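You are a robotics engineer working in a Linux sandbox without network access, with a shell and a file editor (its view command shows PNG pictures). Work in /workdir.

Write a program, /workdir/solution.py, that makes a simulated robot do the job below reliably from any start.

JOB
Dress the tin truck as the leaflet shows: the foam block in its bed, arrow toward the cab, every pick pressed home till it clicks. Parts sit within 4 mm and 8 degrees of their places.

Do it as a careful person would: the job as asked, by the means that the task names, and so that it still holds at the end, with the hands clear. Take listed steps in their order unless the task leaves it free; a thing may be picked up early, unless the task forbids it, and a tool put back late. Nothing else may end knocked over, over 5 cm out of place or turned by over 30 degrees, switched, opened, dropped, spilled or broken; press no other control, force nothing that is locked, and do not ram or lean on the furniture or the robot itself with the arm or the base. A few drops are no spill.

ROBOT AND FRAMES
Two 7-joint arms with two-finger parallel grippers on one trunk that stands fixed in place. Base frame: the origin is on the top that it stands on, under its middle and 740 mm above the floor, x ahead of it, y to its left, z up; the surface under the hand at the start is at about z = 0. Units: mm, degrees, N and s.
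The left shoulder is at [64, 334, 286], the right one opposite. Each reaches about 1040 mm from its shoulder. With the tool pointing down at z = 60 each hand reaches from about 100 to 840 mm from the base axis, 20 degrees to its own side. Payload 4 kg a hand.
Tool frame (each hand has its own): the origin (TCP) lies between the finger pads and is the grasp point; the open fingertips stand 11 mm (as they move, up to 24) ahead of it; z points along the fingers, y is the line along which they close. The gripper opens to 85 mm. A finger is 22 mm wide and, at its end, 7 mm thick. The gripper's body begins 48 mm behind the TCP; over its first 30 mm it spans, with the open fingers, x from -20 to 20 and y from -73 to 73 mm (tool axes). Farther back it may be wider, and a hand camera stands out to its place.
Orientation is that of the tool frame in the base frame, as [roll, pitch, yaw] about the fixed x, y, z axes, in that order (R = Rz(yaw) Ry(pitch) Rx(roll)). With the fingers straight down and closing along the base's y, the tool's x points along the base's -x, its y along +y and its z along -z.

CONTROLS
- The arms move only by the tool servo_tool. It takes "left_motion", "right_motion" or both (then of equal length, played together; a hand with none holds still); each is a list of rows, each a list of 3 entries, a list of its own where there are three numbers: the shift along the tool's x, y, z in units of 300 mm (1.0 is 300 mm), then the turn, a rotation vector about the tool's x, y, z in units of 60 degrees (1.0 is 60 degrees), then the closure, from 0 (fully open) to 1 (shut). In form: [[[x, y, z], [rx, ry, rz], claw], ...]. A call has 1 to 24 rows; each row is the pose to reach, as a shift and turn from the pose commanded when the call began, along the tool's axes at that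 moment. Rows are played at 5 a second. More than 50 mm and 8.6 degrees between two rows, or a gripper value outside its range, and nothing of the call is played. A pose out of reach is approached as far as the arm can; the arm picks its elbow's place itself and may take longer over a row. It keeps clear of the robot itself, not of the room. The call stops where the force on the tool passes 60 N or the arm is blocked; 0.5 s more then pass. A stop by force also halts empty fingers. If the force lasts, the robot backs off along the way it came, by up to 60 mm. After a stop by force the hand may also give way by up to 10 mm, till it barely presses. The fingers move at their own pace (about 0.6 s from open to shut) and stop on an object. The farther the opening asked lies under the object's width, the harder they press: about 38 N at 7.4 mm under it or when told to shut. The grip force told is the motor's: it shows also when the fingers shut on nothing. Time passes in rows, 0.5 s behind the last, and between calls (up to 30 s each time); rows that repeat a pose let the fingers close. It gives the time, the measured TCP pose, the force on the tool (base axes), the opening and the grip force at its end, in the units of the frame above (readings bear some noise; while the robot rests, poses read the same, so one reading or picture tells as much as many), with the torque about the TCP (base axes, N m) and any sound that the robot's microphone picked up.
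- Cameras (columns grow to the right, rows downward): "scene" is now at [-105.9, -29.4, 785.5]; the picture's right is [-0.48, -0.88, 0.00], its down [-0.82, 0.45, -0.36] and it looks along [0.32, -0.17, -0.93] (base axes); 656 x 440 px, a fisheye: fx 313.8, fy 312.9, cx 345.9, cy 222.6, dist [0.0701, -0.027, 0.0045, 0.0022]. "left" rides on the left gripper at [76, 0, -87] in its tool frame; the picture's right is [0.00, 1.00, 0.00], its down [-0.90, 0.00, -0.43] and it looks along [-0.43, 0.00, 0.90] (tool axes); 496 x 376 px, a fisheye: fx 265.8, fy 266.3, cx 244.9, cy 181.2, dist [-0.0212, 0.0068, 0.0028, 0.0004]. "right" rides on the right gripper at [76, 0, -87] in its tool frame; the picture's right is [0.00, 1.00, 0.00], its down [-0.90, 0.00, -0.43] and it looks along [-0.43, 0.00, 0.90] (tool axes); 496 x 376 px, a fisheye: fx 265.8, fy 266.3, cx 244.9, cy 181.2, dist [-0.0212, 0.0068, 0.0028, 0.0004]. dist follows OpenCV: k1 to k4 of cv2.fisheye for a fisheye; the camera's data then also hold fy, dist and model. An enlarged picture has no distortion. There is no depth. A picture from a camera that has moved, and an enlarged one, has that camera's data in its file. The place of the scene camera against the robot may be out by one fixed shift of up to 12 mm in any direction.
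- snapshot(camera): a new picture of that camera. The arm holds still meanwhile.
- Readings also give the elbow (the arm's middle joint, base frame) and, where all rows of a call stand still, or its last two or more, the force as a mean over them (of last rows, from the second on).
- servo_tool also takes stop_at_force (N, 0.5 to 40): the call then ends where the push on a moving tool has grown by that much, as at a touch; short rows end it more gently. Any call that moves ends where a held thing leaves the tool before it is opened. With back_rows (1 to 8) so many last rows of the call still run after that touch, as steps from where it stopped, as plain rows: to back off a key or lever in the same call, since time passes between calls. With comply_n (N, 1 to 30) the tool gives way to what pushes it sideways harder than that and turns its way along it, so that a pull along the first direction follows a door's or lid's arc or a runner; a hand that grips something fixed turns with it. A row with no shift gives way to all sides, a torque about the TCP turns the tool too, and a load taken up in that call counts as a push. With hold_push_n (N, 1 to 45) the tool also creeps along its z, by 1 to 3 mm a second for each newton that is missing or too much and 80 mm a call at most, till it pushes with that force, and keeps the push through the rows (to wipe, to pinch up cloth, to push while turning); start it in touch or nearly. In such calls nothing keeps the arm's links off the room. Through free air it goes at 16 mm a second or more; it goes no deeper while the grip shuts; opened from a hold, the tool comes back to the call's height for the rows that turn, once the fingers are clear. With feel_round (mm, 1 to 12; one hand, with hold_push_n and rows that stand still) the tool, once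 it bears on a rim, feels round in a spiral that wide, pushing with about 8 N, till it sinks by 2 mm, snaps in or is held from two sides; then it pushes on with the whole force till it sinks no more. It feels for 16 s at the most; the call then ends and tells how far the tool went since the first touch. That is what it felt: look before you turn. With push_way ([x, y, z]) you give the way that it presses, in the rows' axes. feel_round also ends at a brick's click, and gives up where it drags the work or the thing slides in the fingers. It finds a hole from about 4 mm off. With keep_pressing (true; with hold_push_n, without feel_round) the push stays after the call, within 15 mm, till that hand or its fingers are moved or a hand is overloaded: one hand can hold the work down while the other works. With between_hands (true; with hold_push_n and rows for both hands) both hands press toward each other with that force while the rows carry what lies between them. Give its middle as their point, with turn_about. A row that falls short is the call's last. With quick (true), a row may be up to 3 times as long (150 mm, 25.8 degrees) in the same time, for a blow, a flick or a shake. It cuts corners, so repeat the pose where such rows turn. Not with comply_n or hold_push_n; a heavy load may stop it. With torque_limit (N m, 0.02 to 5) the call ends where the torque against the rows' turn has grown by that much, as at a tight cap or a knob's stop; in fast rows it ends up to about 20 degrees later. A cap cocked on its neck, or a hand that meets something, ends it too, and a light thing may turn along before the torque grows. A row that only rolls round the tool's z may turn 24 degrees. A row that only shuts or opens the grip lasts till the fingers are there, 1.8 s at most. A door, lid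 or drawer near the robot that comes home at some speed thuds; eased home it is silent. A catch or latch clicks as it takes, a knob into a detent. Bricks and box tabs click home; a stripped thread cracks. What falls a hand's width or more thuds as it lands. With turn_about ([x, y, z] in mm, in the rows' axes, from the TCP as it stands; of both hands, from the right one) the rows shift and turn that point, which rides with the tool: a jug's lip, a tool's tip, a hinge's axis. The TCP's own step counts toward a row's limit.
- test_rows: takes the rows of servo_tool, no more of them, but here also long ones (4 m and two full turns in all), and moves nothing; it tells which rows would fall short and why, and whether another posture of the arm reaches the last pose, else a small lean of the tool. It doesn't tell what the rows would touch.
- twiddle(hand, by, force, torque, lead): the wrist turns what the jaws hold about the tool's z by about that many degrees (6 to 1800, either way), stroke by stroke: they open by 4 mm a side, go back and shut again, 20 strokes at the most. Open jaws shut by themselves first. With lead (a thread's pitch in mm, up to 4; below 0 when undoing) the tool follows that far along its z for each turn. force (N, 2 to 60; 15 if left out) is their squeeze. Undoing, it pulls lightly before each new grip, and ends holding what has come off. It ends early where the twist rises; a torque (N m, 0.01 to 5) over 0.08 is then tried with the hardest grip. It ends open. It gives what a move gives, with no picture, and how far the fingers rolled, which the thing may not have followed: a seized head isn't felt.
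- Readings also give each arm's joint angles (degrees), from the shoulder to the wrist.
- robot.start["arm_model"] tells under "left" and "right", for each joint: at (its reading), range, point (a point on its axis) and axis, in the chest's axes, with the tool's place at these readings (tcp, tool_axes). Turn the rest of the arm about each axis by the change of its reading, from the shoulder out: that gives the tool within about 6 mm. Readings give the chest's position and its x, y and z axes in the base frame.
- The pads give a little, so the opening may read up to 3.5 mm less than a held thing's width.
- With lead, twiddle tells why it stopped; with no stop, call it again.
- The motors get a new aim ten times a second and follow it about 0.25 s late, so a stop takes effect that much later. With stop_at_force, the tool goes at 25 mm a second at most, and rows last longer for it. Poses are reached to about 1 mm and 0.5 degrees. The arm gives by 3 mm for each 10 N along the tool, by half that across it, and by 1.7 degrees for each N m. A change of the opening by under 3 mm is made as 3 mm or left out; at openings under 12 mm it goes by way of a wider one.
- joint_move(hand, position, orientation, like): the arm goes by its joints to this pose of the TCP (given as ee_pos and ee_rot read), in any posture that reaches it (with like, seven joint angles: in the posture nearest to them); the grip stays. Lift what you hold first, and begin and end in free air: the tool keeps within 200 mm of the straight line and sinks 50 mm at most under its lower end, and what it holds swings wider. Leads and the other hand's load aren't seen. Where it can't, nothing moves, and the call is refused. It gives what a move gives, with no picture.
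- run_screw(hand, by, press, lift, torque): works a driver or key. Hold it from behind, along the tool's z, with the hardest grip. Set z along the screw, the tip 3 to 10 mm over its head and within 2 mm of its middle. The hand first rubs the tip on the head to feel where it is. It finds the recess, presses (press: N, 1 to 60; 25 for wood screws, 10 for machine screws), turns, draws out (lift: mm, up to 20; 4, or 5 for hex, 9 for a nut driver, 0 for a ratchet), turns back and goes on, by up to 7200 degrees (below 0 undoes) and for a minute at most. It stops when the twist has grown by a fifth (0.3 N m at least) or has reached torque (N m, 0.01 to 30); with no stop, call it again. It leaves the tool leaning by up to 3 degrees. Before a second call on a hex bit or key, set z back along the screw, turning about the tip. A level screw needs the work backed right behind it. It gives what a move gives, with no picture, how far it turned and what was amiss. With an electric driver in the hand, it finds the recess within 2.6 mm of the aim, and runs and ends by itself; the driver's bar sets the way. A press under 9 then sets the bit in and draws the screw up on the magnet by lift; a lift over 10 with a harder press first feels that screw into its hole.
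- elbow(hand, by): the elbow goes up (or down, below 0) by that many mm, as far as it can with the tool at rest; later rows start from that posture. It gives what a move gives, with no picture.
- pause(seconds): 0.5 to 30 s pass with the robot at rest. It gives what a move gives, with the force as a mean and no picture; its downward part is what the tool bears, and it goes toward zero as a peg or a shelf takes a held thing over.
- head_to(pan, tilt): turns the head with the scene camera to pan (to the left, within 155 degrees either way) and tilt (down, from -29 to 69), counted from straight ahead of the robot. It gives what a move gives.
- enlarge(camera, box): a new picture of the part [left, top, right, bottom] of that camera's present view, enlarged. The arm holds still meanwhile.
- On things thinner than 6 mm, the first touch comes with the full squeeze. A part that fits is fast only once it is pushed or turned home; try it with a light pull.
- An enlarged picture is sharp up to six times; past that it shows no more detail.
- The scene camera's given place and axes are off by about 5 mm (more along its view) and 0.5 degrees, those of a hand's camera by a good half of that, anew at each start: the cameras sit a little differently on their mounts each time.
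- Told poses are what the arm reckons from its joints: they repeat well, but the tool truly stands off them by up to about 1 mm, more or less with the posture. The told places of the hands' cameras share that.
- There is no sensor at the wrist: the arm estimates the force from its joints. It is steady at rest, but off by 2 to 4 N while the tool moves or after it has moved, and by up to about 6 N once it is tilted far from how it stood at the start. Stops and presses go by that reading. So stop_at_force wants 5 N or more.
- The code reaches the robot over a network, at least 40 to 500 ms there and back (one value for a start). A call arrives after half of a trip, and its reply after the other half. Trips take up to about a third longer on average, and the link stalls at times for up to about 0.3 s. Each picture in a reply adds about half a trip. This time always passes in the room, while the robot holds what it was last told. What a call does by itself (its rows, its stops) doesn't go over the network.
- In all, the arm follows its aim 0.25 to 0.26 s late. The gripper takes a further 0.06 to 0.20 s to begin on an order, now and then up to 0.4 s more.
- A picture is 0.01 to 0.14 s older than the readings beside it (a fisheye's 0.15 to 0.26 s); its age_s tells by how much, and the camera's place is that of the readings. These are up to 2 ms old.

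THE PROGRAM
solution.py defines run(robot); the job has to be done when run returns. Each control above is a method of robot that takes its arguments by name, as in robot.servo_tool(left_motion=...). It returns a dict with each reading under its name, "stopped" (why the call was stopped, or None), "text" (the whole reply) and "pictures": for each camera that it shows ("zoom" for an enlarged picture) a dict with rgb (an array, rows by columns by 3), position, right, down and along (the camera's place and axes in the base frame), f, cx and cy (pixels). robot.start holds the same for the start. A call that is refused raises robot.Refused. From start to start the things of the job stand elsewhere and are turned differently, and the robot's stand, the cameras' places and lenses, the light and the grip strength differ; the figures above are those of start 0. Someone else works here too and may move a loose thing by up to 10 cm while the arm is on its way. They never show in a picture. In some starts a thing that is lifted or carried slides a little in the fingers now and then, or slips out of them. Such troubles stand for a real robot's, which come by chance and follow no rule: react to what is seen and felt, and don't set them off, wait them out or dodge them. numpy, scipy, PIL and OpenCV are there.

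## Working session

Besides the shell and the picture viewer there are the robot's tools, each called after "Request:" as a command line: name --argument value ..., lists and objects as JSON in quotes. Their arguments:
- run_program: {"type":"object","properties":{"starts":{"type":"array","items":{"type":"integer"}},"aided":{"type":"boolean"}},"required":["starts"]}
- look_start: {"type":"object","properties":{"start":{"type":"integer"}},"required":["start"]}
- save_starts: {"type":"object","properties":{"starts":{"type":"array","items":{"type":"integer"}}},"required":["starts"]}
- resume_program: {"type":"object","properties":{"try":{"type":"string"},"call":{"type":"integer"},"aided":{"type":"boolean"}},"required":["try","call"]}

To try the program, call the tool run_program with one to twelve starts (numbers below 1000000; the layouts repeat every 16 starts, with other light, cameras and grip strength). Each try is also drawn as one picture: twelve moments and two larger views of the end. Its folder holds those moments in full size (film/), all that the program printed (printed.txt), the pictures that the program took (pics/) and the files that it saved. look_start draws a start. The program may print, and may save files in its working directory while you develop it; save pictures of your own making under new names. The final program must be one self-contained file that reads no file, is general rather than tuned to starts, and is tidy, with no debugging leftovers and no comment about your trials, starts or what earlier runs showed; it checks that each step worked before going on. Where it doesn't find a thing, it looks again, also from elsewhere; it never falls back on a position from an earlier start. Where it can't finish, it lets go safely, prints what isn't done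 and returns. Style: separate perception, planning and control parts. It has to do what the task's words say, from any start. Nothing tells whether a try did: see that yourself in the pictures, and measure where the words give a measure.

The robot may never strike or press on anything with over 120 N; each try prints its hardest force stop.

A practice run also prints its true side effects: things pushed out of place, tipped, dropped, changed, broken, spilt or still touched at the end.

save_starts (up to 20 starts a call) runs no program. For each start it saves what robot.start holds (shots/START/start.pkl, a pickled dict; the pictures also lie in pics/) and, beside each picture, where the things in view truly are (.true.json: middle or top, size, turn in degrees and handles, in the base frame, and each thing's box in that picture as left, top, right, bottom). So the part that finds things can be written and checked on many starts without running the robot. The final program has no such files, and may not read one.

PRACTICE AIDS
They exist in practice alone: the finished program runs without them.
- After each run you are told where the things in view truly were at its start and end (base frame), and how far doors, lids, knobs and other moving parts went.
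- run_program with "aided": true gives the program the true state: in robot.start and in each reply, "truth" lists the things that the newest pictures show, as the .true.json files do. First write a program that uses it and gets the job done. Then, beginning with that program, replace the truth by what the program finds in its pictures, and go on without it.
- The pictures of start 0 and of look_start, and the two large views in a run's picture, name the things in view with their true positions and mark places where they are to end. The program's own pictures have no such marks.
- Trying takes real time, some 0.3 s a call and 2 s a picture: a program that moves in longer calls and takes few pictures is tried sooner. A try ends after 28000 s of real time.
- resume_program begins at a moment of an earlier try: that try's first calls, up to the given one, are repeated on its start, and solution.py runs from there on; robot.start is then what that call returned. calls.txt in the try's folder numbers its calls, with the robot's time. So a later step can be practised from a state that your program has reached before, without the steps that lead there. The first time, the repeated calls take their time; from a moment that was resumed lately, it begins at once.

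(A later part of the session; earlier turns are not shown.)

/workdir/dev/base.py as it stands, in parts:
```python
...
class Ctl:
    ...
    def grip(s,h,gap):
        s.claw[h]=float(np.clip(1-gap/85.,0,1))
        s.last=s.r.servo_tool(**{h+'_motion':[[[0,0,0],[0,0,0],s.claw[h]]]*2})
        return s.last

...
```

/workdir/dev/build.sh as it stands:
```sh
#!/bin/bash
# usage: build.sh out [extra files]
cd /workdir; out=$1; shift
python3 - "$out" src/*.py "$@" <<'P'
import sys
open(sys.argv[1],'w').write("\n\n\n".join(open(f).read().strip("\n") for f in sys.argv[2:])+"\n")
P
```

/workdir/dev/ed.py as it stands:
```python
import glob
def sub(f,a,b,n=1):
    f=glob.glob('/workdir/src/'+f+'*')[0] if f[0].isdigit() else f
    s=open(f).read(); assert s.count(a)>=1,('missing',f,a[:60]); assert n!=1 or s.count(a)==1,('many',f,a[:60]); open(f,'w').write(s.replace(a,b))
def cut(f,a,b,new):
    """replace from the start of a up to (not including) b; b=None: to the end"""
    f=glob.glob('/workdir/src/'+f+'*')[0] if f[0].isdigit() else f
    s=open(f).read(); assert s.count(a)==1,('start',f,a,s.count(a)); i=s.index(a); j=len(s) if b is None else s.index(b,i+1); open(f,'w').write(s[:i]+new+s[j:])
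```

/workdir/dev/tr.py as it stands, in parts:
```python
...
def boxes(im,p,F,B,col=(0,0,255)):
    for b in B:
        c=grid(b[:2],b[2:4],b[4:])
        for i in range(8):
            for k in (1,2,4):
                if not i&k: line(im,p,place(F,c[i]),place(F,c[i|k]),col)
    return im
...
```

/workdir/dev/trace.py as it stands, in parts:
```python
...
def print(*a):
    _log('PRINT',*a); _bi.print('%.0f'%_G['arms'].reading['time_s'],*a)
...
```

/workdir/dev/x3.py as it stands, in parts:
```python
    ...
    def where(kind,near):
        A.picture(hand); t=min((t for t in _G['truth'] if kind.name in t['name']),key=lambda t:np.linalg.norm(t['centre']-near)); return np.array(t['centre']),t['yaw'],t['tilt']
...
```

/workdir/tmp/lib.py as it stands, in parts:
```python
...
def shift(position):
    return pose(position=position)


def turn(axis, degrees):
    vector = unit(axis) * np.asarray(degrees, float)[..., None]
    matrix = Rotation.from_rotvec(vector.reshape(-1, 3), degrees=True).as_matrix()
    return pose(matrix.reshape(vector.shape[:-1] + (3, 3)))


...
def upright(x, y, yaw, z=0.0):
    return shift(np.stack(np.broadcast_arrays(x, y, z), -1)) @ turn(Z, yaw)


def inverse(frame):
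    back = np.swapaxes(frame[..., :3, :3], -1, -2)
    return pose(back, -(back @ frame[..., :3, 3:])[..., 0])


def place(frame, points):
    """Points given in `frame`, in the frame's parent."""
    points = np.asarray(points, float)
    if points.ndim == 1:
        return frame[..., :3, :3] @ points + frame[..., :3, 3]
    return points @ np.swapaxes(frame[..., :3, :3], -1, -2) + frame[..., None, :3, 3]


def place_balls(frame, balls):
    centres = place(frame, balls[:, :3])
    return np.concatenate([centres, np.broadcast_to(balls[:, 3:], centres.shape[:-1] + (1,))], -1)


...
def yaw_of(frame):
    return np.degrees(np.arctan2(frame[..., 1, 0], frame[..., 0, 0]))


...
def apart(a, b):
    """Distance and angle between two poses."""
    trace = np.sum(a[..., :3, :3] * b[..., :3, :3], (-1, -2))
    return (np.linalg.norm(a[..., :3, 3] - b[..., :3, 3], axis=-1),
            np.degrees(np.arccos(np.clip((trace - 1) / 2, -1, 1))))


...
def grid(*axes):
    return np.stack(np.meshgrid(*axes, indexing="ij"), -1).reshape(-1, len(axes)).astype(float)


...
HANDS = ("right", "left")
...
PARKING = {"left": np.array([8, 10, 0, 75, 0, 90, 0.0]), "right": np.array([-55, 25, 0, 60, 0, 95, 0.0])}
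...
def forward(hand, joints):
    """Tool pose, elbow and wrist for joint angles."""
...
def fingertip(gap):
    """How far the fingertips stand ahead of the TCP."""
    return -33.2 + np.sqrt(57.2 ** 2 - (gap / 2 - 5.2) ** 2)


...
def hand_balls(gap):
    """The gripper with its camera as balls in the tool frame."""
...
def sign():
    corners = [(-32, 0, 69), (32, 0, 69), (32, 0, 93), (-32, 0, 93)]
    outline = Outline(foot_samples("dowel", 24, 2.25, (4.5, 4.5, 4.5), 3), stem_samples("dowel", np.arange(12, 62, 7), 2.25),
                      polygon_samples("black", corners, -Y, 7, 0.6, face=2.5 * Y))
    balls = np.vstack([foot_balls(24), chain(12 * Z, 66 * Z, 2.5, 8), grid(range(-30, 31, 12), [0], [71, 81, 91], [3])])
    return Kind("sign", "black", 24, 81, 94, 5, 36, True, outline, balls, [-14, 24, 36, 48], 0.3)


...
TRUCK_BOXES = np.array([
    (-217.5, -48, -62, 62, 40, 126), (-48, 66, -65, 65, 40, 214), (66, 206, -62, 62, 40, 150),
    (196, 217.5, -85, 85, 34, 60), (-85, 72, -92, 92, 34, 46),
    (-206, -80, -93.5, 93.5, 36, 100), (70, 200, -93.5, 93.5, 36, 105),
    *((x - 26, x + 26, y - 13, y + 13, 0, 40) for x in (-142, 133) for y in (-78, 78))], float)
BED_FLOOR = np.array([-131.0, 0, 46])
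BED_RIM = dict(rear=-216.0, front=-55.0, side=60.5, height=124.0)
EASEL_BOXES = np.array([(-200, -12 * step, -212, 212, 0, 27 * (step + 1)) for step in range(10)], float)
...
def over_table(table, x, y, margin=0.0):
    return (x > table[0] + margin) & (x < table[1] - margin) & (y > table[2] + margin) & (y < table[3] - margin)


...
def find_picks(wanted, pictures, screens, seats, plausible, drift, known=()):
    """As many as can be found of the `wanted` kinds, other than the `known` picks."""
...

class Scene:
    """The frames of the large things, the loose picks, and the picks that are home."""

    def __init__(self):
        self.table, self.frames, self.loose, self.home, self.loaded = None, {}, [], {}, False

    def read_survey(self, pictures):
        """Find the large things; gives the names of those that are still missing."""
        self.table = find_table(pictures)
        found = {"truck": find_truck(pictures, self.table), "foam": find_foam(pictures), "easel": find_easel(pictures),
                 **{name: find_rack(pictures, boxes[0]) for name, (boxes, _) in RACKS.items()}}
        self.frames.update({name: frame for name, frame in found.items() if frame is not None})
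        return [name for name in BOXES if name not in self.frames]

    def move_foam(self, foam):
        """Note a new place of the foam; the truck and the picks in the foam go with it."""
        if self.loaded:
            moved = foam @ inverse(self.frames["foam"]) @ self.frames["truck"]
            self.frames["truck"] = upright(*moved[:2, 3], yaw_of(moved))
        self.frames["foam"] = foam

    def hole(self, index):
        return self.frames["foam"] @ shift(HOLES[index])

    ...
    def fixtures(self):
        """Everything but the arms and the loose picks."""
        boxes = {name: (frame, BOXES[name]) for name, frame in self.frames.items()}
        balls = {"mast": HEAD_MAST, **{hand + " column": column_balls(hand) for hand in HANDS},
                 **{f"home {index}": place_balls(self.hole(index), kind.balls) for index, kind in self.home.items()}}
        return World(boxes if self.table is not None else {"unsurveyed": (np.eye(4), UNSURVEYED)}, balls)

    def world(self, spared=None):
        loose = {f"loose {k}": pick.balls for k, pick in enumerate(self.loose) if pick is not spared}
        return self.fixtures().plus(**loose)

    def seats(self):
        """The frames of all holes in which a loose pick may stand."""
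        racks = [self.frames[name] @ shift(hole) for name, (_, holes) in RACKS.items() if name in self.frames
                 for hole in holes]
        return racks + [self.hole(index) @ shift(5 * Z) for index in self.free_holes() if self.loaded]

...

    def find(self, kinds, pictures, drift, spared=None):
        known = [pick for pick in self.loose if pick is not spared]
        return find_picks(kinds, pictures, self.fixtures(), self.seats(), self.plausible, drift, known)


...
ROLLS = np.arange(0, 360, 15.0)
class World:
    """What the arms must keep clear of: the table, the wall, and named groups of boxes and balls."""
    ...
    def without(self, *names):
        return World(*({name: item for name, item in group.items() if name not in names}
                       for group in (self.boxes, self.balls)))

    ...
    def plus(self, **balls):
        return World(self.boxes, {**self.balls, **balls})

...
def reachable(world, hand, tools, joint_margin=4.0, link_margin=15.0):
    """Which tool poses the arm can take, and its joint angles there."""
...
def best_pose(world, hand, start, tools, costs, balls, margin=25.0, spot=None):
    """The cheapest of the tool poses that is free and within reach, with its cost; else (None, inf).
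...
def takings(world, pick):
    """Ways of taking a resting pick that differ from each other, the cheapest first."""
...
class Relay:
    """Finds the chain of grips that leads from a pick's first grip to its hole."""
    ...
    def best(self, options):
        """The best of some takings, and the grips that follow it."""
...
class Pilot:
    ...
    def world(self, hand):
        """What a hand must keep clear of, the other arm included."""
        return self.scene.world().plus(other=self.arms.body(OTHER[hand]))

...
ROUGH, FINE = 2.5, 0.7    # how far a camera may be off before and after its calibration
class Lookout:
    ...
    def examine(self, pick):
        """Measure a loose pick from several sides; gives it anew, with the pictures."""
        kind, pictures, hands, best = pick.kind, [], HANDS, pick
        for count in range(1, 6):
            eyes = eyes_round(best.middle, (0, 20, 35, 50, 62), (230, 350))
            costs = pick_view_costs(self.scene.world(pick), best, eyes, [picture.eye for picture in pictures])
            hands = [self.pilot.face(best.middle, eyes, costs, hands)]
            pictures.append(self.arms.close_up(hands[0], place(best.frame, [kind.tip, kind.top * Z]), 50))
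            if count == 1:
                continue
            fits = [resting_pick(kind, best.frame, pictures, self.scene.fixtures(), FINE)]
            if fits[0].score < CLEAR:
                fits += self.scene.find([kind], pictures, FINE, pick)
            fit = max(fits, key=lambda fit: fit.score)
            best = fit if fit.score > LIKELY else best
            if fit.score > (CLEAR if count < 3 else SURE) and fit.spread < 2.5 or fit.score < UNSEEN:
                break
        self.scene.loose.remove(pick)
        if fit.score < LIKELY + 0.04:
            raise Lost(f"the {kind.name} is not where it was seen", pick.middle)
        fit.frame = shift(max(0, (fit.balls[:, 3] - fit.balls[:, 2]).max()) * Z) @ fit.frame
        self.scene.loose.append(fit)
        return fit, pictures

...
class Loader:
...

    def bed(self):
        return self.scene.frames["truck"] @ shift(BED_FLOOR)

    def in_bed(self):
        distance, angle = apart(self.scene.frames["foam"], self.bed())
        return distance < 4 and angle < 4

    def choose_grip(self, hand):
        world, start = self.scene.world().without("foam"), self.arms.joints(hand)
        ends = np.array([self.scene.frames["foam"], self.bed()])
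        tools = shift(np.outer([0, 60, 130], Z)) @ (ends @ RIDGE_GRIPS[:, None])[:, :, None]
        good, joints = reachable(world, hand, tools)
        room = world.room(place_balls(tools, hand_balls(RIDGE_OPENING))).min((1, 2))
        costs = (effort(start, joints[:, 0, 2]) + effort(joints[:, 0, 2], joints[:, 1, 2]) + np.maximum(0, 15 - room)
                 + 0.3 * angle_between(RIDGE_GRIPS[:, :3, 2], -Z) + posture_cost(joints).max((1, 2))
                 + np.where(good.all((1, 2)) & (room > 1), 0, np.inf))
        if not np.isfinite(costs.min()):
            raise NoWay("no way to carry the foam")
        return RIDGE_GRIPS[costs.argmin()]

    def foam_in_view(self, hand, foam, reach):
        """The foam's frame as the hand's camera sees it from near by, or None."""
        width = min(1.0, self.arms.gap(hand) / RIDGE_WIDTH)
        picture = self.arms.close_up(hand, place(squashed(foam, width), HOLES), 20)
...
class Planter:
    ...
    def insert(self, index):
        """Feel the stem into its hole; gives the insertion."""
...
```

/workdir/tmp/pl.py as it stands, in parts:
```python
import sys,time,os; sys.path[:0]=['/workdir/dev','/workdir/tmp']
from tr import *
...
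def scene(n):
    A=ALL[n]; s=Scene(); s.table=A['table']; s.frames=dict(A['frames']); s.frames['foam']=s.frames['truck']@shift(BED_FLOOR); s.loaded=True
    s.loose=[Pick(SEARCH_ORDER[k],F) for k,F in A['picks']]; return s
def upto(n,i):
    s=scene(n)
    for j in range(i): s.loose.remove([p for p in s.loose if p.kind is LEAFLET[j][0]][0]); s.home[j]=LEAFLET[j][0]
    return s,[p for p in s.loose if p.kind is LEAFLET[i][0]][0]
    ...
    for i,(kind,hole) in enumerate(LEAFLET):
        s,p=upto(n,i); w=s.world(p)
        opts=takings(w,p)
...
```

```bash
cd /workdir && cat src/40_picture.py src/42_large.py
```

```text
# =============================================================================
# Perception: pictures
# =============================================================================

# Each colour is a stretch in the plane (log red/green, log green/blue), counted from the table's grey.
PALETTE = {
    "grey": [(-0.08, -0.1), (0.0, 0.02)], "tin": [(0.0, 0.07), (0.02, 0.1)], "cream": [(0.02, 0.16), (0.06, 0.26)],
    "wood": [(0.14, 0.27), (0.23, 0.43)], "orange": [(0.31, 0.45), (0.6, 0.85)], "yellow": [(0.1, 0.72), (0.25, 1.6)],
    "red": [(0.42, 0.27), (1.1, 0.36)], "pink": [(0.42, -0.01), (0.7, -0.04)], "purple": [(0.2, -0.26), (0.55, -0.7)],
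    "stem": [(-0.07, 0.31), (-0.13, 0.6)], "foam": [(-0.16, 0.27), (-0.18, 0.36)]}
CHROMA_LOW, CHROMA_STEP, CHROMA_CELLS = -0.9, 0.0125, 208


@functools.lru_cache(maxsize=None)
def colour_table():
    """For each colour, how surely each cell of the chroma plane belongs to it."""
    cells = grid(*[CHROMA_LOW + CHROMA_STEP * (np.arange(CHROMA_CELLS) + 0.5)] * 2)
    distances = []
    for a, b in map(np.array, PALETTE.values()):
        share = np.clip((cells - a) @ (b - a) / np.sum((b - a) ** 2), 0, 1)
        distances.append(np.linalg.norm(cells - a - share[:, None] * (b - a), axis=1))
    likelihood = np.exp((np.min(distances, 0) - distances) / 0.025)
    return dict(zip(PALETTE, (likelihood / likelihood.sum(0)).astype(np.float32)))


@dataclass(eq=False)
class Camera:
    name: str
    mount: np.ndarray = field(default_factory=lambda: np.eye(4))      # its true place, from its told one
    grey: np.ndarray = field(default_factory=lambda: np.zeros(2))     # the chroma that it gives the table


class Picture:
    """A picture with its camera's place and lens, and the robot's parts (as balls) that may hide things in it."""

    def __init__(self, data, camera, robot_balls):
        self.rgb, self.camera, self.robot_balls = np.asarray(data["rgb"]), camera, robot_balls
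        axes = Rotation.from_matrix(np.array([data["right"], data["down"], data["along"]], float).T).as_matrix()
        self.told = pose(axes, data["position"])
        self.focal = np.array([data["f"], data.get("fy", data["f"])], float)
        self.middle = np.array([data["cx"], data["cy"]], float)
        self.lens = np.array(data["dist"]) if data.get("model") == "fisheye" else None
        self.size = np.array(self.rgb.shape[1::-1])

    @property
    def frame(self):
        return self.told @ self.camera.mount

    @property
    def eye(self):
        return self.frame[:3, 3]

    def _lens_factor(self, angle):
        return np.polyval(np.append(self.lens[::-1], 1), angle * angle)

    def project(self, points, frame=None):
        frame = self.frame if frame is None else frame
        local = (points - frame[:3, 3]) @ frame[:3, :3]
        if self.lens is None:
            scale = 1 / np.maximum(local[..., 2], 1e-3)
        else:
            off = np.maximum(np.hypot(local[..., 0], local[..., 1]), 1e-6)
            angle = np.arctan2(off, local[..., 2])
            scale = angle * self._lens_factor(angle) / off
        return local[..., :2] * scale[..., None] * self.focal + self.middle

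    def rays(self, pixels):
        flat = (np.asarray(pixels, float) - self.middle) / self.focal
        if self.lens is None:
            depth = np.ones(flat.shape[:-1])
        else:
            angle = off = np.maximum(np.linalg.norm(flat, axis=-1), 1e-6)
            for _ in range(6):
                angle = off / self._lens_factor(angle)
            depth = off / np.tan(angle)
        return unit(np.concatenate([flat, depth[..., None]], -1)) @ self.frame[:3, :3].T

    def on_level(self, pixels, height):
        """Where the pixels' rays meet a level plane."""
        rays = self.rays(pixels)
        return self.eye + rays * ((height - self.eye[2]) / np.minimum(rays[..., 2:], -1e-3))

    def aim(self, height):
        """Where the middle of the view meets a level plane."""
        ray = self.rays(self.size / (2, 2 if self.lens is None else 3.4))
        return self.eye + ray * (self.eye[2] - height) / max(0.3, -ray[2])

    def holds(self, pixels, border=0):
        return ((pixels >= border) & (pixels <= self.size - 1 - border)).all(-1)

    def pixels_per_mm(self, point):
        return self.focal[0] / np.linalg.norm(point - self.eye)

    def sees(self, point, border=0):
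        """Whether a point lies in the picture, above the part that the fingers hide."""
        pixel = self.project(point)
        return self.holds(pixel, border) & ((self.lens is None) | (pixel[..., 1] < FINGER_ROW))

    def logs(self):
        return np.log(cv2.GaussianBlur(self.rgb.astype(np.float32), (0, 0), 0.7) + 6)

    def chroma(self):
        return -np.diff(self.logs(), axis=-1)

    def cells(self):
        cells = np.clip((self.chroma() - self.camera.grey - CHROMA_LOW) / CHROMA_STEP, 0, CHROMA_CELLS - 1)
        return (cells.astype(int) @ (CHROMA_CELLS, 1)).astype(np.uint16)

    def map(self, colour, blur=0.0):
        """How surely each pixel has the colour; "light" is the log brightness against the table's."""
        return colour_map(self, colour, round(blur))

    def read(self, colours, points, blur=0.0):
        """Map values at points (..., sample, k, 3) with one colour for each sample; nan outside the picture."""
        pixels, values = self.project(points), np.empty(points.shape[:-1], np.float32)
        for colour in set(colours):
            some = np.asarray(colours) == colour
            values[..., some, :] = look_up(self.map(colour, blur), pixels[..., some, :, :])
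        return values


@functools.lru_cache(maxsize=130)
def colour_map(picture, colour, blur):
    if blur:
        values = cv2.GaussianBlur(picture.map(colour), (0, 0), blur)
    elif colour == "light":
        light = picture.logs().mean(-1)
        table = light[picture.map("grey") > 0.5]
        values = light - np.percentile(table if table.size > light.size / 8 else light, 60)
    elif colour == "black":
        values = picture.map("grey+tin+cream") * np.clip((-0.28 - picture.map("light")) / 0.25, 0, 1)
    elif colour == "white":
        values = picture.map("tin+tin+cream") / 2 * np.clip((picture.map("light") + 0.4) / 0.4, 0, 1)
    elif colour == "dowel":    # brown, and thin or darker than the wood round it
        brown, window = picture.map("wood+orange"), np.ones((41, 41), np.uint8)
        darker = np.clip((cv2.morphologyEx(picture.map("light"), cv2.MORPH_BLACKHAT, window) - 0.12) / 0.25, 0, 1)
        values = np.maximum(cv2.morphologyEx(brown, cv2.MORPH_TOPHAT, window), brown * darker)
    else:
        values = sum(colour_table()[part] for part in colour.split("+"))[picture.cells]
    return values.astype(np.float32)


def look_up(image, pixels):
    flat = np.clip(pixels.reshape(-1, 2), -9, 9999).astype(np.float32)
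    padded = np.resize(flat, (-(-len(flat) // 512), 512, 2))
    values = cv2.remap(image, padded, None, cv2.INTER_LINEAR, borderValue=np.nan)
    return values.ravel()[:len(flat)].reshape(pixels.shape[:-1])


def table_grey(pictures):
    """The commonest chroma on the table."""
    found = []
    for picture in pictures:
        pixels = grid(*(range(0, size, 6) for size in picture.size))
        x, y, _ = picture.on_level(pixels, 0).T
        inside = pixels[(x > 80) & (x < 520) & (y > -850) & (y < 350)].astype(int)
        found.append(cv2.blur(picture.chroma(), (5, 5))[inside[:, 1], inside[:, 0]])
    counts, *edges = np.histogram2d(*np.vstack(found).T, bins=[np.arange(-0.4, 0.5, 0.01)] * 2)
    peak = np.unravel_index(cv2.GaussianBlur(counts, (0, 0), 1.5).argmax(), counts.shape)
    return np.array([edge[index] + 0.005 for edge, index in zip(edges, peak)])
# =============================================================================
# Perception: the truck, the racks, the easel and the foam
# =============================================================================

MAP_CELL, MAP_X, MAP_Y = 5.0, np.arange(-200, 750, 5.0), np.arange(-1050, 450, 5.0)


def plan_view(pictures, colour, height):
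    """A colour's map on a level plane, as a mean of the steepest views."""
    points = grid(MAP_X, MAP_Y, [height])
    total, weight = np.zeros(len(points)), np.full(len(points), 1e-4)
    for picture in pictures:
        share = picture.sees(points, 2) * unit(picture.eye - points)[:, 2] ** 12
        total += share * np.nan_to_num(look_up(picture.map(colour, 1), picture.project(points)))
        weight += share
    return (total / weight).reshape(len(MAP_X), len(MAP_Y)).astype(np.float32)


def best_rectangle(plan, length, width):
    """Where a filled rectangle stands out best from its surroundings, and how well."""
    reach = int(np.hypot(length, width) / 2 / MAP_CELL) + 5
    cells = grid(*[np.arange(-reach, reach + 1) * MAP_CELL] * 2, [0])
    best = (-1.0, None)
    for yaw in range(0, 180, 4):
        over = (np.abs(place(turn(Z, -yaw), cells))[:, :2] - (length / 2, width / 2)).max(1)
        inside, round_it = over < 0, (over > 3) & (over < 20)
        kernel = (inside / inside.sum() - round_it / round_it.sum()).reshape(2 * reach + 1, -1)
        match = cv2.filter2D(plan, -1, kernel.astype(np.float32), borderType=cv2.BORDER_CONSTANT)
        i, j = np.unravel_index(match.argmax(), match.shape)
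        best = max(best, (float(match[i, j]), upright(MAP_X[i], MAP_Y[j], yaw)), key=lambda item: item[0])
    return best


def settle(score, frame, reach, swing, rounds=4):
    """Shift and turn an upright frame to where `score` is highest."""
    steps = grid(*[np.linspace(-1, 1, 7)] * 3)
    for _ in range(rounds):
        frames = frame @ upright(*(steps * (reach, reach, swing)).T)
        scores = score(frames)
        frame, reach, swing = frames[scores.argmax()], reach * 0.45, swing * 0.45
    return frame, float(scores.max())


def edge_values(outline, frames, picture, inset):
    """The colours' values just inside and just outside an outline."""
    points, normals = outline.contour(frames, picture.eye)
    inset = np.broadcast_to(inset, outline.slack.shape)[:, None]
    pairs = points[..., None, :] + normals[..., None, :] * (inset * (-1, 1))[..., None]
    blur = 0.6 * inset.min() * picture.pixels_per_mm(points.reshape(-1, 3).mean(0))
    return np.moveaxis(picture.read(outline.colour, pairs, blur), -1, 0)


def outline_score(outline, pictures, inset):
    def score(frames):
        contrasts = np.concatenate([np.subtract(*edge_values(outline, frames, picture, inset))
                                    for picture in pictures], -1)
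        return np.nansum(contrasts, -1) / max(20, np.isfinite(contrasts).sum(-1).mean())
    return score


def find_rack(pictures, box):
    match, frame = best_rectangle(plan_view(pictures, "wood", box[5]), 2 * box[1], 2 * box[3])
    if match < 0.5:
        return None
    close = [picture for picture in pictures if picture.lens is None]
    return settle(outline_score(block_outline("wood", box), close, 3.0), frame, 9, 4)[0]


def rim_score(pictures, width):
    """How much brighter the bed's rim is than what lies to either side of it."""
    rear, front, side, height = BED_RIM.values()
    runs = [np.linspace(a, b, 24) for a, b in (((rear + 6, -side, height), (front, -side, height)),
                                               ((rear + 6, side, height), (front, side, height)),
                                               ((rear, 6 - side, height), (rear, side - 6, height)))]
    points = np.vstack([run[:, None] + width * np.outer((0, -1, 1), across) for run, across in zip(runs, (Y, Y, X))])

    def score(frames):
        total, count = 0.0, 0.0
        for picture in pictures:
            places = place(frames, points.reshape(-1, 3)).reshape(len(frames), 3, -1, 3, 3)
            blur = 0.3 * width * picture.pixels_per_mm(places[0, 0, 0, 0])
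            light = look_up(picture.map("light", blur), picture.project(places))
            ridge = np.minimum(light[..., :1] - light[..., 1:], 0.25)
            ridge = 0.75 * ridge.min(-1) + 0.25 * ridge.max(-1)
            total, count = total + np.nansum(ridge, (1, 2)), count + np.isfinite(ridge).sum((1, 2))
        return total / np.maximum(count, 72)
    return score


def find_table(pictures):
    """The table's edges (near x, far x, right y, left y)."""
    plan = plan_view(pictures, "grey", 0) - 0.3
    ahead, across = plan[:, (MAP_Y > -850) & (MAP_Y < 300)].mean(1), plan[(MAP_X > 150) & (MAP_X < 500)].mean(0)
    ahead, across = np.cumsum(ahead), np.cumsum(across)
    return np.array([-90, MAP_X[ahead.argmax()], MAP_Y[across.argmin()], MAP_Y[across.argmax()]]) + MAP_CELL / 2


def over_table(table, x, y, margin=0.0):
    return (x > table[0] + margin) & (x < table[1] - margin) & (y > table[2] + margin) & (y < table[3] - margin)


def find_truck(pictures, table):
    """The truck's frame: on the table under its middle, x toward the cab."""
    plan = plan_view(pictures, "white", 90) * (over_table(table, MAP_X[:, None], MAP_Y, 50) & (MAP_X[:, None] > 60))
    match, frame = best_rectangle(plan, 425, 175)
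    if match < 0.25:
        return None
    close = [picture for picture in pictures if picture.lens is None]
    tries = [settle(rim_score(close, 5.0), frame @ upright(x, y, flip), 9, 4, 2)
             for flip in (0, 180) for x in (-16, 0, 16) for y in (-14, 0, 14)]
    return settle(rim_score(close, 3.5), max(tries, key=lambda item: item[1])[0], 3, 1.5, 3)[0]


def fit_truck(pictures, guess):
    """The truck's frame from near pictures of its bed, and how well the rim shows there."""
    to_bed = shift(BED_FLOOR * (1, 1, 0))
    bed, match = guess @ to_bed, 0.0
    for width, reach, swing in ((4.0, 9, 3), (2.5, 2, 1)):
        rim = rim_score(pictures, width)
        bed, match = settle(lambda beds: rim(beds @ inverse(to_bed)), bed, reach, swing, 3)
    return bed @ inverse(to_bed), match


def find_easel(pictures):
    """The frame of the leaflet's easel: at the middle of its foot, x toward its reader."""
    along, up = np.linspace(-200, 200, 30), np.array([-0.44, 0, 0.9])
    edges = [(y * Y, up) for y in along] + [(side * Y * 210 + up * h, -side * Y)
                                            for side in (-1, 1) for h in np.linspace(10, 200, 12)]

    def scorer(inset):
        points = np.array([(point + inset * inward, point - inset * inward) for point, inward in edges])

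        def score(frames):
            total = 0.0
            for picture in pictures:
                places = place(frames, points.reshape(-1, 3)).reshape(len(frames), -1, 2, 3)
                paper = picture.map("light", inset / 6) - 0.8 * picture.map("grey", inset / 6)
                light = look_up(paper, picture.project(places))
                step = np.clip(light[..., 0] - light[..., 1], -0.5, 0.5) * picture.sees(places[..., 0, :])
                total = total + np.nansum(step, -1)
            return total / len(edges) / len(pictures)
        return score

    pictures = [picture for picture in pictures if picture.lens is not None and picture.eye[1] < -250
                and picture.eye[0] < 350]
    frames = upright(*grid(np.arange(-20, 230, 12), np.arange(-760, -520, 16), range(-12, 13, 4)).T)
    frame, match = settle(scorer(5.0), frames[scorer(12.0)(frames).argmax()], 14, 4)
    return frame if match > 0.06 else None


def find_foam(pictures):
    """A first idea of the foam's frame; its ends may be swapped."""
    plan = plan_view(pictures, "foam", 70) + plan_view(pictures, "stem", 70)
    match, frame = best_rectangle(plan, 162, 107)
    return frame if match > 0.45 else None


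def find_ring(picture, centre, frame, reach):
    """The pixel at the middle of a hole's ring that lies within `reach` of `centre`, or None."""
    scale = 4.0 if reach < 6 else 2.5
    half = int((reach + 9) * scale)
    offsets = grid(*[(np.arange(2 * half + 1) - half) / scale] * 2)[:, ::-1].reshape(2 * half + 1, -1, 2)
    plane = frame[:3, :2].T
    if not picture.sees(centre, 8):
        return None
    patch = cv2.remap(picture.rgb, picture.project(centre + offsets @ plane).astype(np.float32), None,
                      cv2.INTER_CUBIC, borderMode=cv2.BORDER_REPLICATE).astype(np.float32)
    logs, radius = np.log(patch + 8), np.linalg.norm(offsets, axis=-1)
    trim = slice(half - int(8.5 * scale), half + int(8.5 * scale) + 1)

    def mean_over(inner, outer, image=logs):
        band = np.clip((radius - inner) * scale + 0.5, 0, 1) * np.clip((outer - radius) * scale + 0.5, 0, 1)
        return cv2.filter2D(image, -1, (band[trim, trim] / band.sum()).astype(np.float32))

    ring = mean_over(3.8, 6.2)
    unevenness = np.sqrt(np.maximum(mean_over(3.8, 6.2, logs * logs) - ring ** 2, 0).sum(-1))
    match = (np.linalg.norm(ring - mean_over(7.2, 8.4), axis=-1) + 0.35 * (ring - mean_over(-1, 2.6)).sum(-1)
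             - 2 * unevenness - 9 * (radius > reach))
    if match.max() < 0.35:
        return None
    middle = offsets.reshape(-1, 2)[match.argmax()]
    spokes, radii = turn(Z, np.arange(0, 360, 7.5))[:, :2, 0], np.arange(4.7, 8.8, 0.125)
    circle = np.column_stack([spokes, np.ones(len(spokes))])
    for _ in range(2):
        places = (middle + spokes[:, None] * radii[:, None]) * scale + half
        profile = cv2.remap(patch, places.astype(np.float32), None, cv2.INTER_LINEAR)
        change = np.median(profile[:, -6:].mean(1) - profile[:, :6].mean(1), axis=0)
        slope = np.maximum(np.diff(profile, axis=1) @ change, 0) ** 3
        edge, weight = slope @ (radii[1:] + radii[:-1]) / 2 / (slope.sum(1) + 1e-9), np.ones(len(spokes))
        for _ in range(5):
            fit = np.linalg.lstsq(circle * weight[:, None], edge * weight, rcond=None)[0]
            weight = 1 / (1 + ((edge - circle @ fit) / 0.25) ** 2)
        middle = middle + fit[:2]
    if abs(fit[2] - RING_RADIUS) > 0.7 or np.median(np.abs(edge - circle @ fit)) > 0.2:
        return None
    return picture.project(centre + middle @ plane)


def find_rings(picture, foam, reach, holes=range(len(HOLES))):
    """The rings that are in view near their expected places, as {hole: pixel}."""
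    pixels = {hole: find_ring(picture, place(foam, HOLES[hole]), foam, reach) for hole in holes}
    return {hole: pixel for hole, pixel in pixels.items() if pixel is not None}


def ring_misses(picture, rings, foam, frame=None):
    """In millimetres, how far the rings seen are from where the foam's frame puts them."""
    holes = place(foam, HOLES[list(rings)])
    miss = picture.project(holes, frame) - np.array(list(rings.values()))
    return miss.ravel() / picture.pixels_per_mm(holes[0])


def squashed(foam, width):
    """The foam's frame while a grip squashes it to a share of its width."""
    return foam @ np.diag([1, width, 1, 1])


def fit_foam(picture, rings, guess, slack=(20, 20, 20, 10, 10, 10), width=1.0):
    """The foam's frame from its rings, and the typical miss. A `width` under 1 is fitted too."""
    def misses(step):
        return ring_misses(picture, rings, squashed(guess @ nudge(step), width + step[6] * (width < 1)))

    slack = np.append(slack, 0.05)
    step = least_squares(lambda step: np.append(misses(step) / 0.2, step / slack), np.zeros(7), loss="soft_l1").x
    return guess @ nudge(step), float(np.median(np.abs(misses(step))))


def locate_foam(picture, guess, holes):
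    """The foam's frame by its rings, from a rough guess whose ends may be swapped; None if they aren't there."""
    guess = max((guess, guess @ turn(Z, 180)), key=lambda frame: len(find_rings(picture, frame, 11, holes)))
    for reach in (11, 4):
        rings = find_rings(picture, guess, reach, holes)
        if len(rings) < len(holes) / 2:
            return None
        guess, miss = fit_foam(picture, rings, guess, (20, 20, 5, 1.5, 1.5, 10))
    return (guess, rings) if miss < 0.4 else None


def calibrate(sightings, foam):
    """Correct the mount of the camera that saw the resting foam from several sides.

    Gives the foam's frame and the typical miss.
    """
    def misses(steps):
        return np.concatenate([ring_misses(picture, rings, foam @ nudge(steps[:6]), picture.told @ nudge(steps[6:]))
                               for picture, rings in sightings])

    slack = np.array([50, 50, 50, 3, 3, 20, 3, 3, 4, 0.4, 0.4, 0.4])
    steps = least_squares(lambda steps: np.append(misses(steps) / 1.5, steps / slack), np.zeros(12)).x
    sightings[0][0].camera.mount = nudge(steps[6:])
    return foam @ nudge(steps[:6]), float(np.sqrt(np.mean(misses(steps) ** 2)))
```

```bash
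cd /workdir && cat > src/56_room.py <<'E'
# =============================================================================
# Planning: making room
# =============================================================================

ROLL_DISTANCES = (-25, 25, -50, 50, -80, 80, -110, 110, -140, 140)
PUSH_HEIGHT, PUSH_RUN_UP = 100.0, 22.0


def can_roll(scene, distance):
    """Whether the truck can roll that far, and a little farther, without running into anything."""
    def gaps(way):
        moved = scene.rolled(way)
        truck = World({"truck": (moved.frames["truck"], TRUCK_BOXES)})
        corners = np.vstack([grid(box[0:2], box[2:4], box[4:6], [0]) for box in TRUCK_BOXES])
        others = World({name: item for name, item in moved.fixtures().boxes.items() if name not in ("truck", "foam")})
        return np.array([others.room(place_balls(moved.frames["truck"], corners), 5, False),
                         *(truck.room(pick.balls, 5, False) for pick in scene.loose)])

    ways = np.linspace(0, distance + 8 * np.sign(distance), 8)
    ends = place(scene.rolled(ways[-1]).frames["truck"], np.outer([-180, 180], X))
    needed = np.minimum(gaps(0), 3) - 1.5
    return over_table(scene.table, *ends.T[:2], 60).all() and all((gaps(way) >= needed).all() for way in ways[1:])


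def pushing_pose(scene, hand, start, distance):
    """The tool pose at which shut fingers touch the truck to push it that far, with its cost; else (None, inf)."""
    truck, way, balls = scene.frames["truck"], np.sign(distance), hand_balls(0)
    wall = TRUCK_BOXES[0, 0] if way > 0 else TRUCK_BOXES[2, 1]
    tools = turn(X, [-20, 0, 20])[:, None, None] @ turn(Y, way * np.array([-25, -40, -55]))[:, None] @ turn(Z, ROLLS[::3])
    tools = (shift(PUSH_HEIGHT * Z) @ tools @ turn(X, 180) @ shift(-fingertip(0) * Z)).reshape(-1, 4, 4)
    local = place_balls(tools, balls)
    tools = truck @ shift(np.outer(wall - way * (way * local[..., 0] + local[..., 3]).max(1), X)) @ tools
    ways = shift(np.outer([-PUSH_RUN_UP * way, distance / 2, distance], truck[:3, 0])) @ tools[:, None]
    still = scene.world().without("truck", "foam", *(f"home {index}" for index in scene.home))
    good = reachable(still, hand, ways, 6.0)[0].all(1) & (still.room(place_balls(ways, balls)).min(1) > 15)
    goal, cost = best_pose(scene.world(), hand, start, ways[:, 0], np.where(good, 0, np.inf), balls, PUSH_RUN_UP / 2)
    return goal if goal is None else shift(PUSH_RUN_UP * way * truck[:3, 0]) @ goal, cost


def laying_poses(scene, kind, grip):
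    """Tool poses just over free parts of the table, at which a held pick can be let go, and their costs."""
    tools = (turn(Z, ROLLS[::2])[:, None] @ turn(Y, np.arange(-60, 61, 20)) @ turn(X, 180)).reshape(-1, 4, 4)
    picks = tools @ inverse(grip.tool)
    balls = np.concatenate([place_balls(tools, hand_balls(grip.release + 4)), place_balls(picks, kind.balls)], 1)
    lowest = (balls[..., 2] - balls[..., 3]).min(1)
    middles, heads = place(picks, (kind.top - kind.foot) / 2 * Z), place(picks, kind.head * Z)
    spots = grid(np.arange(40, 600, 30), np.arange(-800, 280, 30), [0])
    spots = spots[over_table(scene.table, *spots.T[:2], 85)]
    room = scene.world().room(np.column_stack([spots + 20 * Z, 0 * spots[:, 0]]), 120, False)
    spots, room = spots[np.argsort(-room)[:60]], -np.sort(-room)[:60]
    tools = shift(spots[:, None] - middles * (1, 1, 0) - np.outer(lowest, Z)) @ tools
    return tools, 0.1 * (120 - room[:, None]) + 0.15 * (heads[:, 2] - lowest)
E
cat > tmp/e.py <<'E'
import sys; sys.path.insert(0,'/workdir/dev')
from ed import *
cut('46','class Scene:','    def read_survey','''@dataclass(eq=False)
class Scene:
    """The frames of the large things, the loose picks, and the picks that are home."""
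    table: np.ndarray = None
    frames: dict = field(default_factory=dict)
    loose: list = field(default_factory=list)
    home: dict = field(default_factory=dict)    # hole: kind
    loaded: bool = False                        # whether the foam is in the bed

''')
cut('46','    def move_foam','    def hole(','''    def bed(self):
        """Where the foam belongs."""
        return self.frames["truck"] @ shift(BED_FLOOR)

    def move_foam(self, foam):
        """Note a new place of the foam. The truck under it rolls along, but leaves its track only if it must."""
        if self.loaded:
            along, across, _ = place(inverse(self.bed()), foam[:3, 3])
            self.frames["truck"] = self.frames["truck"] @ shift(along * X)
            if abs(across) > BED_PLAY + 2 or apart(self.bed(), foam)[1] > 5:
                self.frames["truck"] = upright(*place(foam, -BED_FLOOR)[:2], yaw_of(foam))
        self.frames["foam"] = foam

    def rolled(self, distance):
        """The scene as it would be with the loaded truck rolled forward."""
        step = shift(distance * self.frames["truck"][:3, 0])
        return replace(self, frames={**self.frames, **{name: step @ self.frames[name] for name in ("truck", "foam")}})

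    def lacking(self, pick):
        """The scene as it would be without a loose pick."""
        return replace(self, loose=[other for other in self.loose if other is not pick])

''')
cut('46','    def world(','    def seats','''    def world(self):
        return self.fixtures().plus(**{f"loose {k}": pick.balls for k, pick in enumerate(self.loose)})

''')
cut('46','    def find(',None,'''    def find(self, kinds, pictures, drift):
        return find_picks(kinds, pictures, self.fixtures(), self.seats(), self.plausible, drift, self.loose)
''')
sub('30','BED_RIM = ','BED_PLAY = 5.0    # how far the foam can slide to either side\nBED_RIM = ')
sub('70','self.scene.world(pick)','self.scene.lacking(pick).world()')
sub('70','self.scene.find([kind], pictures, FINE, pick)','self.scene.lacking(pick).find([kind], pictures, FINE)')
sub('72','''    def bed(self):
        return self.scene.frames["truck"] @ shift(BED_FLOOR)

''','')
sub('72','self.bed()','self.scene.bed()',0)
E
python3 tmp/e.py; sed -i 's/w=s.world(p)/w=s.lacking(p).world()/' tmp/pl.py
cat > tmp/roll.py <<'E'
from pl import *
for n,i in [(24,7),(25,9),(30,7),(30,8),(31,10),(18,7),(26,7),(26,8)][int(sys.argv[1])::2]:
    s,p=upto(n,i); out=[]; t=time.time()
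    for d in (0,)+ROLL_DISTANCES:
        if d and not can_roll(s,d): out.append('%d:x'%d); continue
        m=s.rolled(d); w=m.lacking(p).world(); o=takings(w,p)
        try: c,tk,rest=Relay(w,p.kind,m.hole(i),PARKING).best(o); r='%.0f/%.0f'%(tk.cost,c)
        except Setback: r='F%d'%len(o)
        out.append('%d:%s'%(d,r)+('' if not d else '(%s)'%','.join(h[0]+'%.0f/%.0f'%(pushing_pose(s,h,PARKING[h],d)[1],pushing_pose(m,h,PARKING[h],-d)[1]) for h in HANDS)))
    print(n,i,place(inverse(s.frames['truck']),[p.tip,p.head]).round().tolist(),' '.join(out),round(time.time()-t),flush=True)
E
export OMP_NUM_THREADS=1 OPENBLAS_NUM_THREADS=1; dev/build.sh tmp/lib.py; cd tmp; NOBUILD=1 python3 roll.py 0 > p1.txt 2>&1 & NOBUILD=1 python3 roll.py 1 > p2.txt 2>&1; wait; cat p1.txt p2.txt
```

```text
24 7 [[-215.0, 106.0, 9.0], [-274.0, 15.0, 5.0]] 0:F0 -25:F0(r2/1,l2/inf) 25:5/13(r1/2,linf/2) -50:x 50:2/9(r1/2,linf/2) -80:x 80:1/8(r1/3,linf/3) -110:x 110:1/8(r1/4,linf/inf) -140:x 140:1/8(r1/inf,linf/inf) 6
30 7 [[-12.0, -127.0, 9.0], [96.0, -119.0, 5.0]] 0:10/17 -25:x 25:10/17(r1/2,linf/1) -50:x 50:10/17(r1/3,linf/1) -80:x 80:10/17(r1/3,linf/1) -110:x 110:10/17(r1/3,linf/inf) -140:x 140:F0(r1/inf,linf/inf) 7
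31 10 [[-177.0, 141.0, 8.0], [-312.0, 73.0, 5.0]] 0:F0 -25:F0(r2/1,l1/inf) 25:F0(r1/2,linf/1) -50:F0(r2/1,l1/inf) 50:1/8(r1/2,linf/1) -80:F0(r2/1,l1/inf) 80:1/8(r1/3,linf/1) -110:x 110:1/8(r1/inf,linf/inf) -140:x 140:1/8(r1/inf,linf/inf) 12
26 7 [[-631.0, 190.0, 9.0], [-544.0, 125.0, 5.0]] 0:1/8 -25:x 25:1/8(r1/2,linf/1) -50:x 50:1/8(r1/3,linf/1) -80:x 80:1/7(r1/3,linf/1) -110:x 110:1/7(r1/3,linf/inf) -140:x 140:1/7(r1/inf,linf/inf) 7
25 9 [[55.0, 39.0, 8.0], [-69.0, 125.0, 5.0]] 0:F0 -25:x 25:F0(rinf/2,linf/1) -50:x 50:F0(rinf/3,linf/1) -80:x 80:F0(rinf/3,linf/1) -110:x 110:x -140:x 140:x 9
30 8 [[-212.0, 93.0, 9.0], [-180.0, -11.0, 5.0]] 0:F0 -25:x 25:12/19(r1/2,linf/1) -50:x 50:4/11(r1/3,linf/1) -80:x 80:1/8(r1/3,linf/1) -110:x 110:1/7(r1/3,linf/inf) -140:x 140:1/7(r1/inf,linf/inf) 6
18 7 [[-275.0, 55.0, 9.0], [-262.0, -53.0, 5.0]] 0:13/20 -25:F0(r2/1,l1/inf) 25:11/19(r1/2,linf/1) -50:F0(r2/1,l1/inf) 50:6/12(r1/2,linf/1) -80:x 80:5/12(r1/3,linf/1) -110:x 110:5/12(r1/inf,linf/inf) -140:x 140:5/12(r1/inf,linf/inf) 8
26 8 [[89.0, -70.0, 1.0], [30.0, -114.0, 81.0]] 0:2/2 -25:x 25:2/2(r1/2,linf/1) -50:x 50:2/2(r1/3,linf/1) -80:x 80:2/2(r1/3,linf/1) -110:x 110:3/3(r1/3,linf/inf) -140:x 140:3/3(r1/inf,linf/inf) 13
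```

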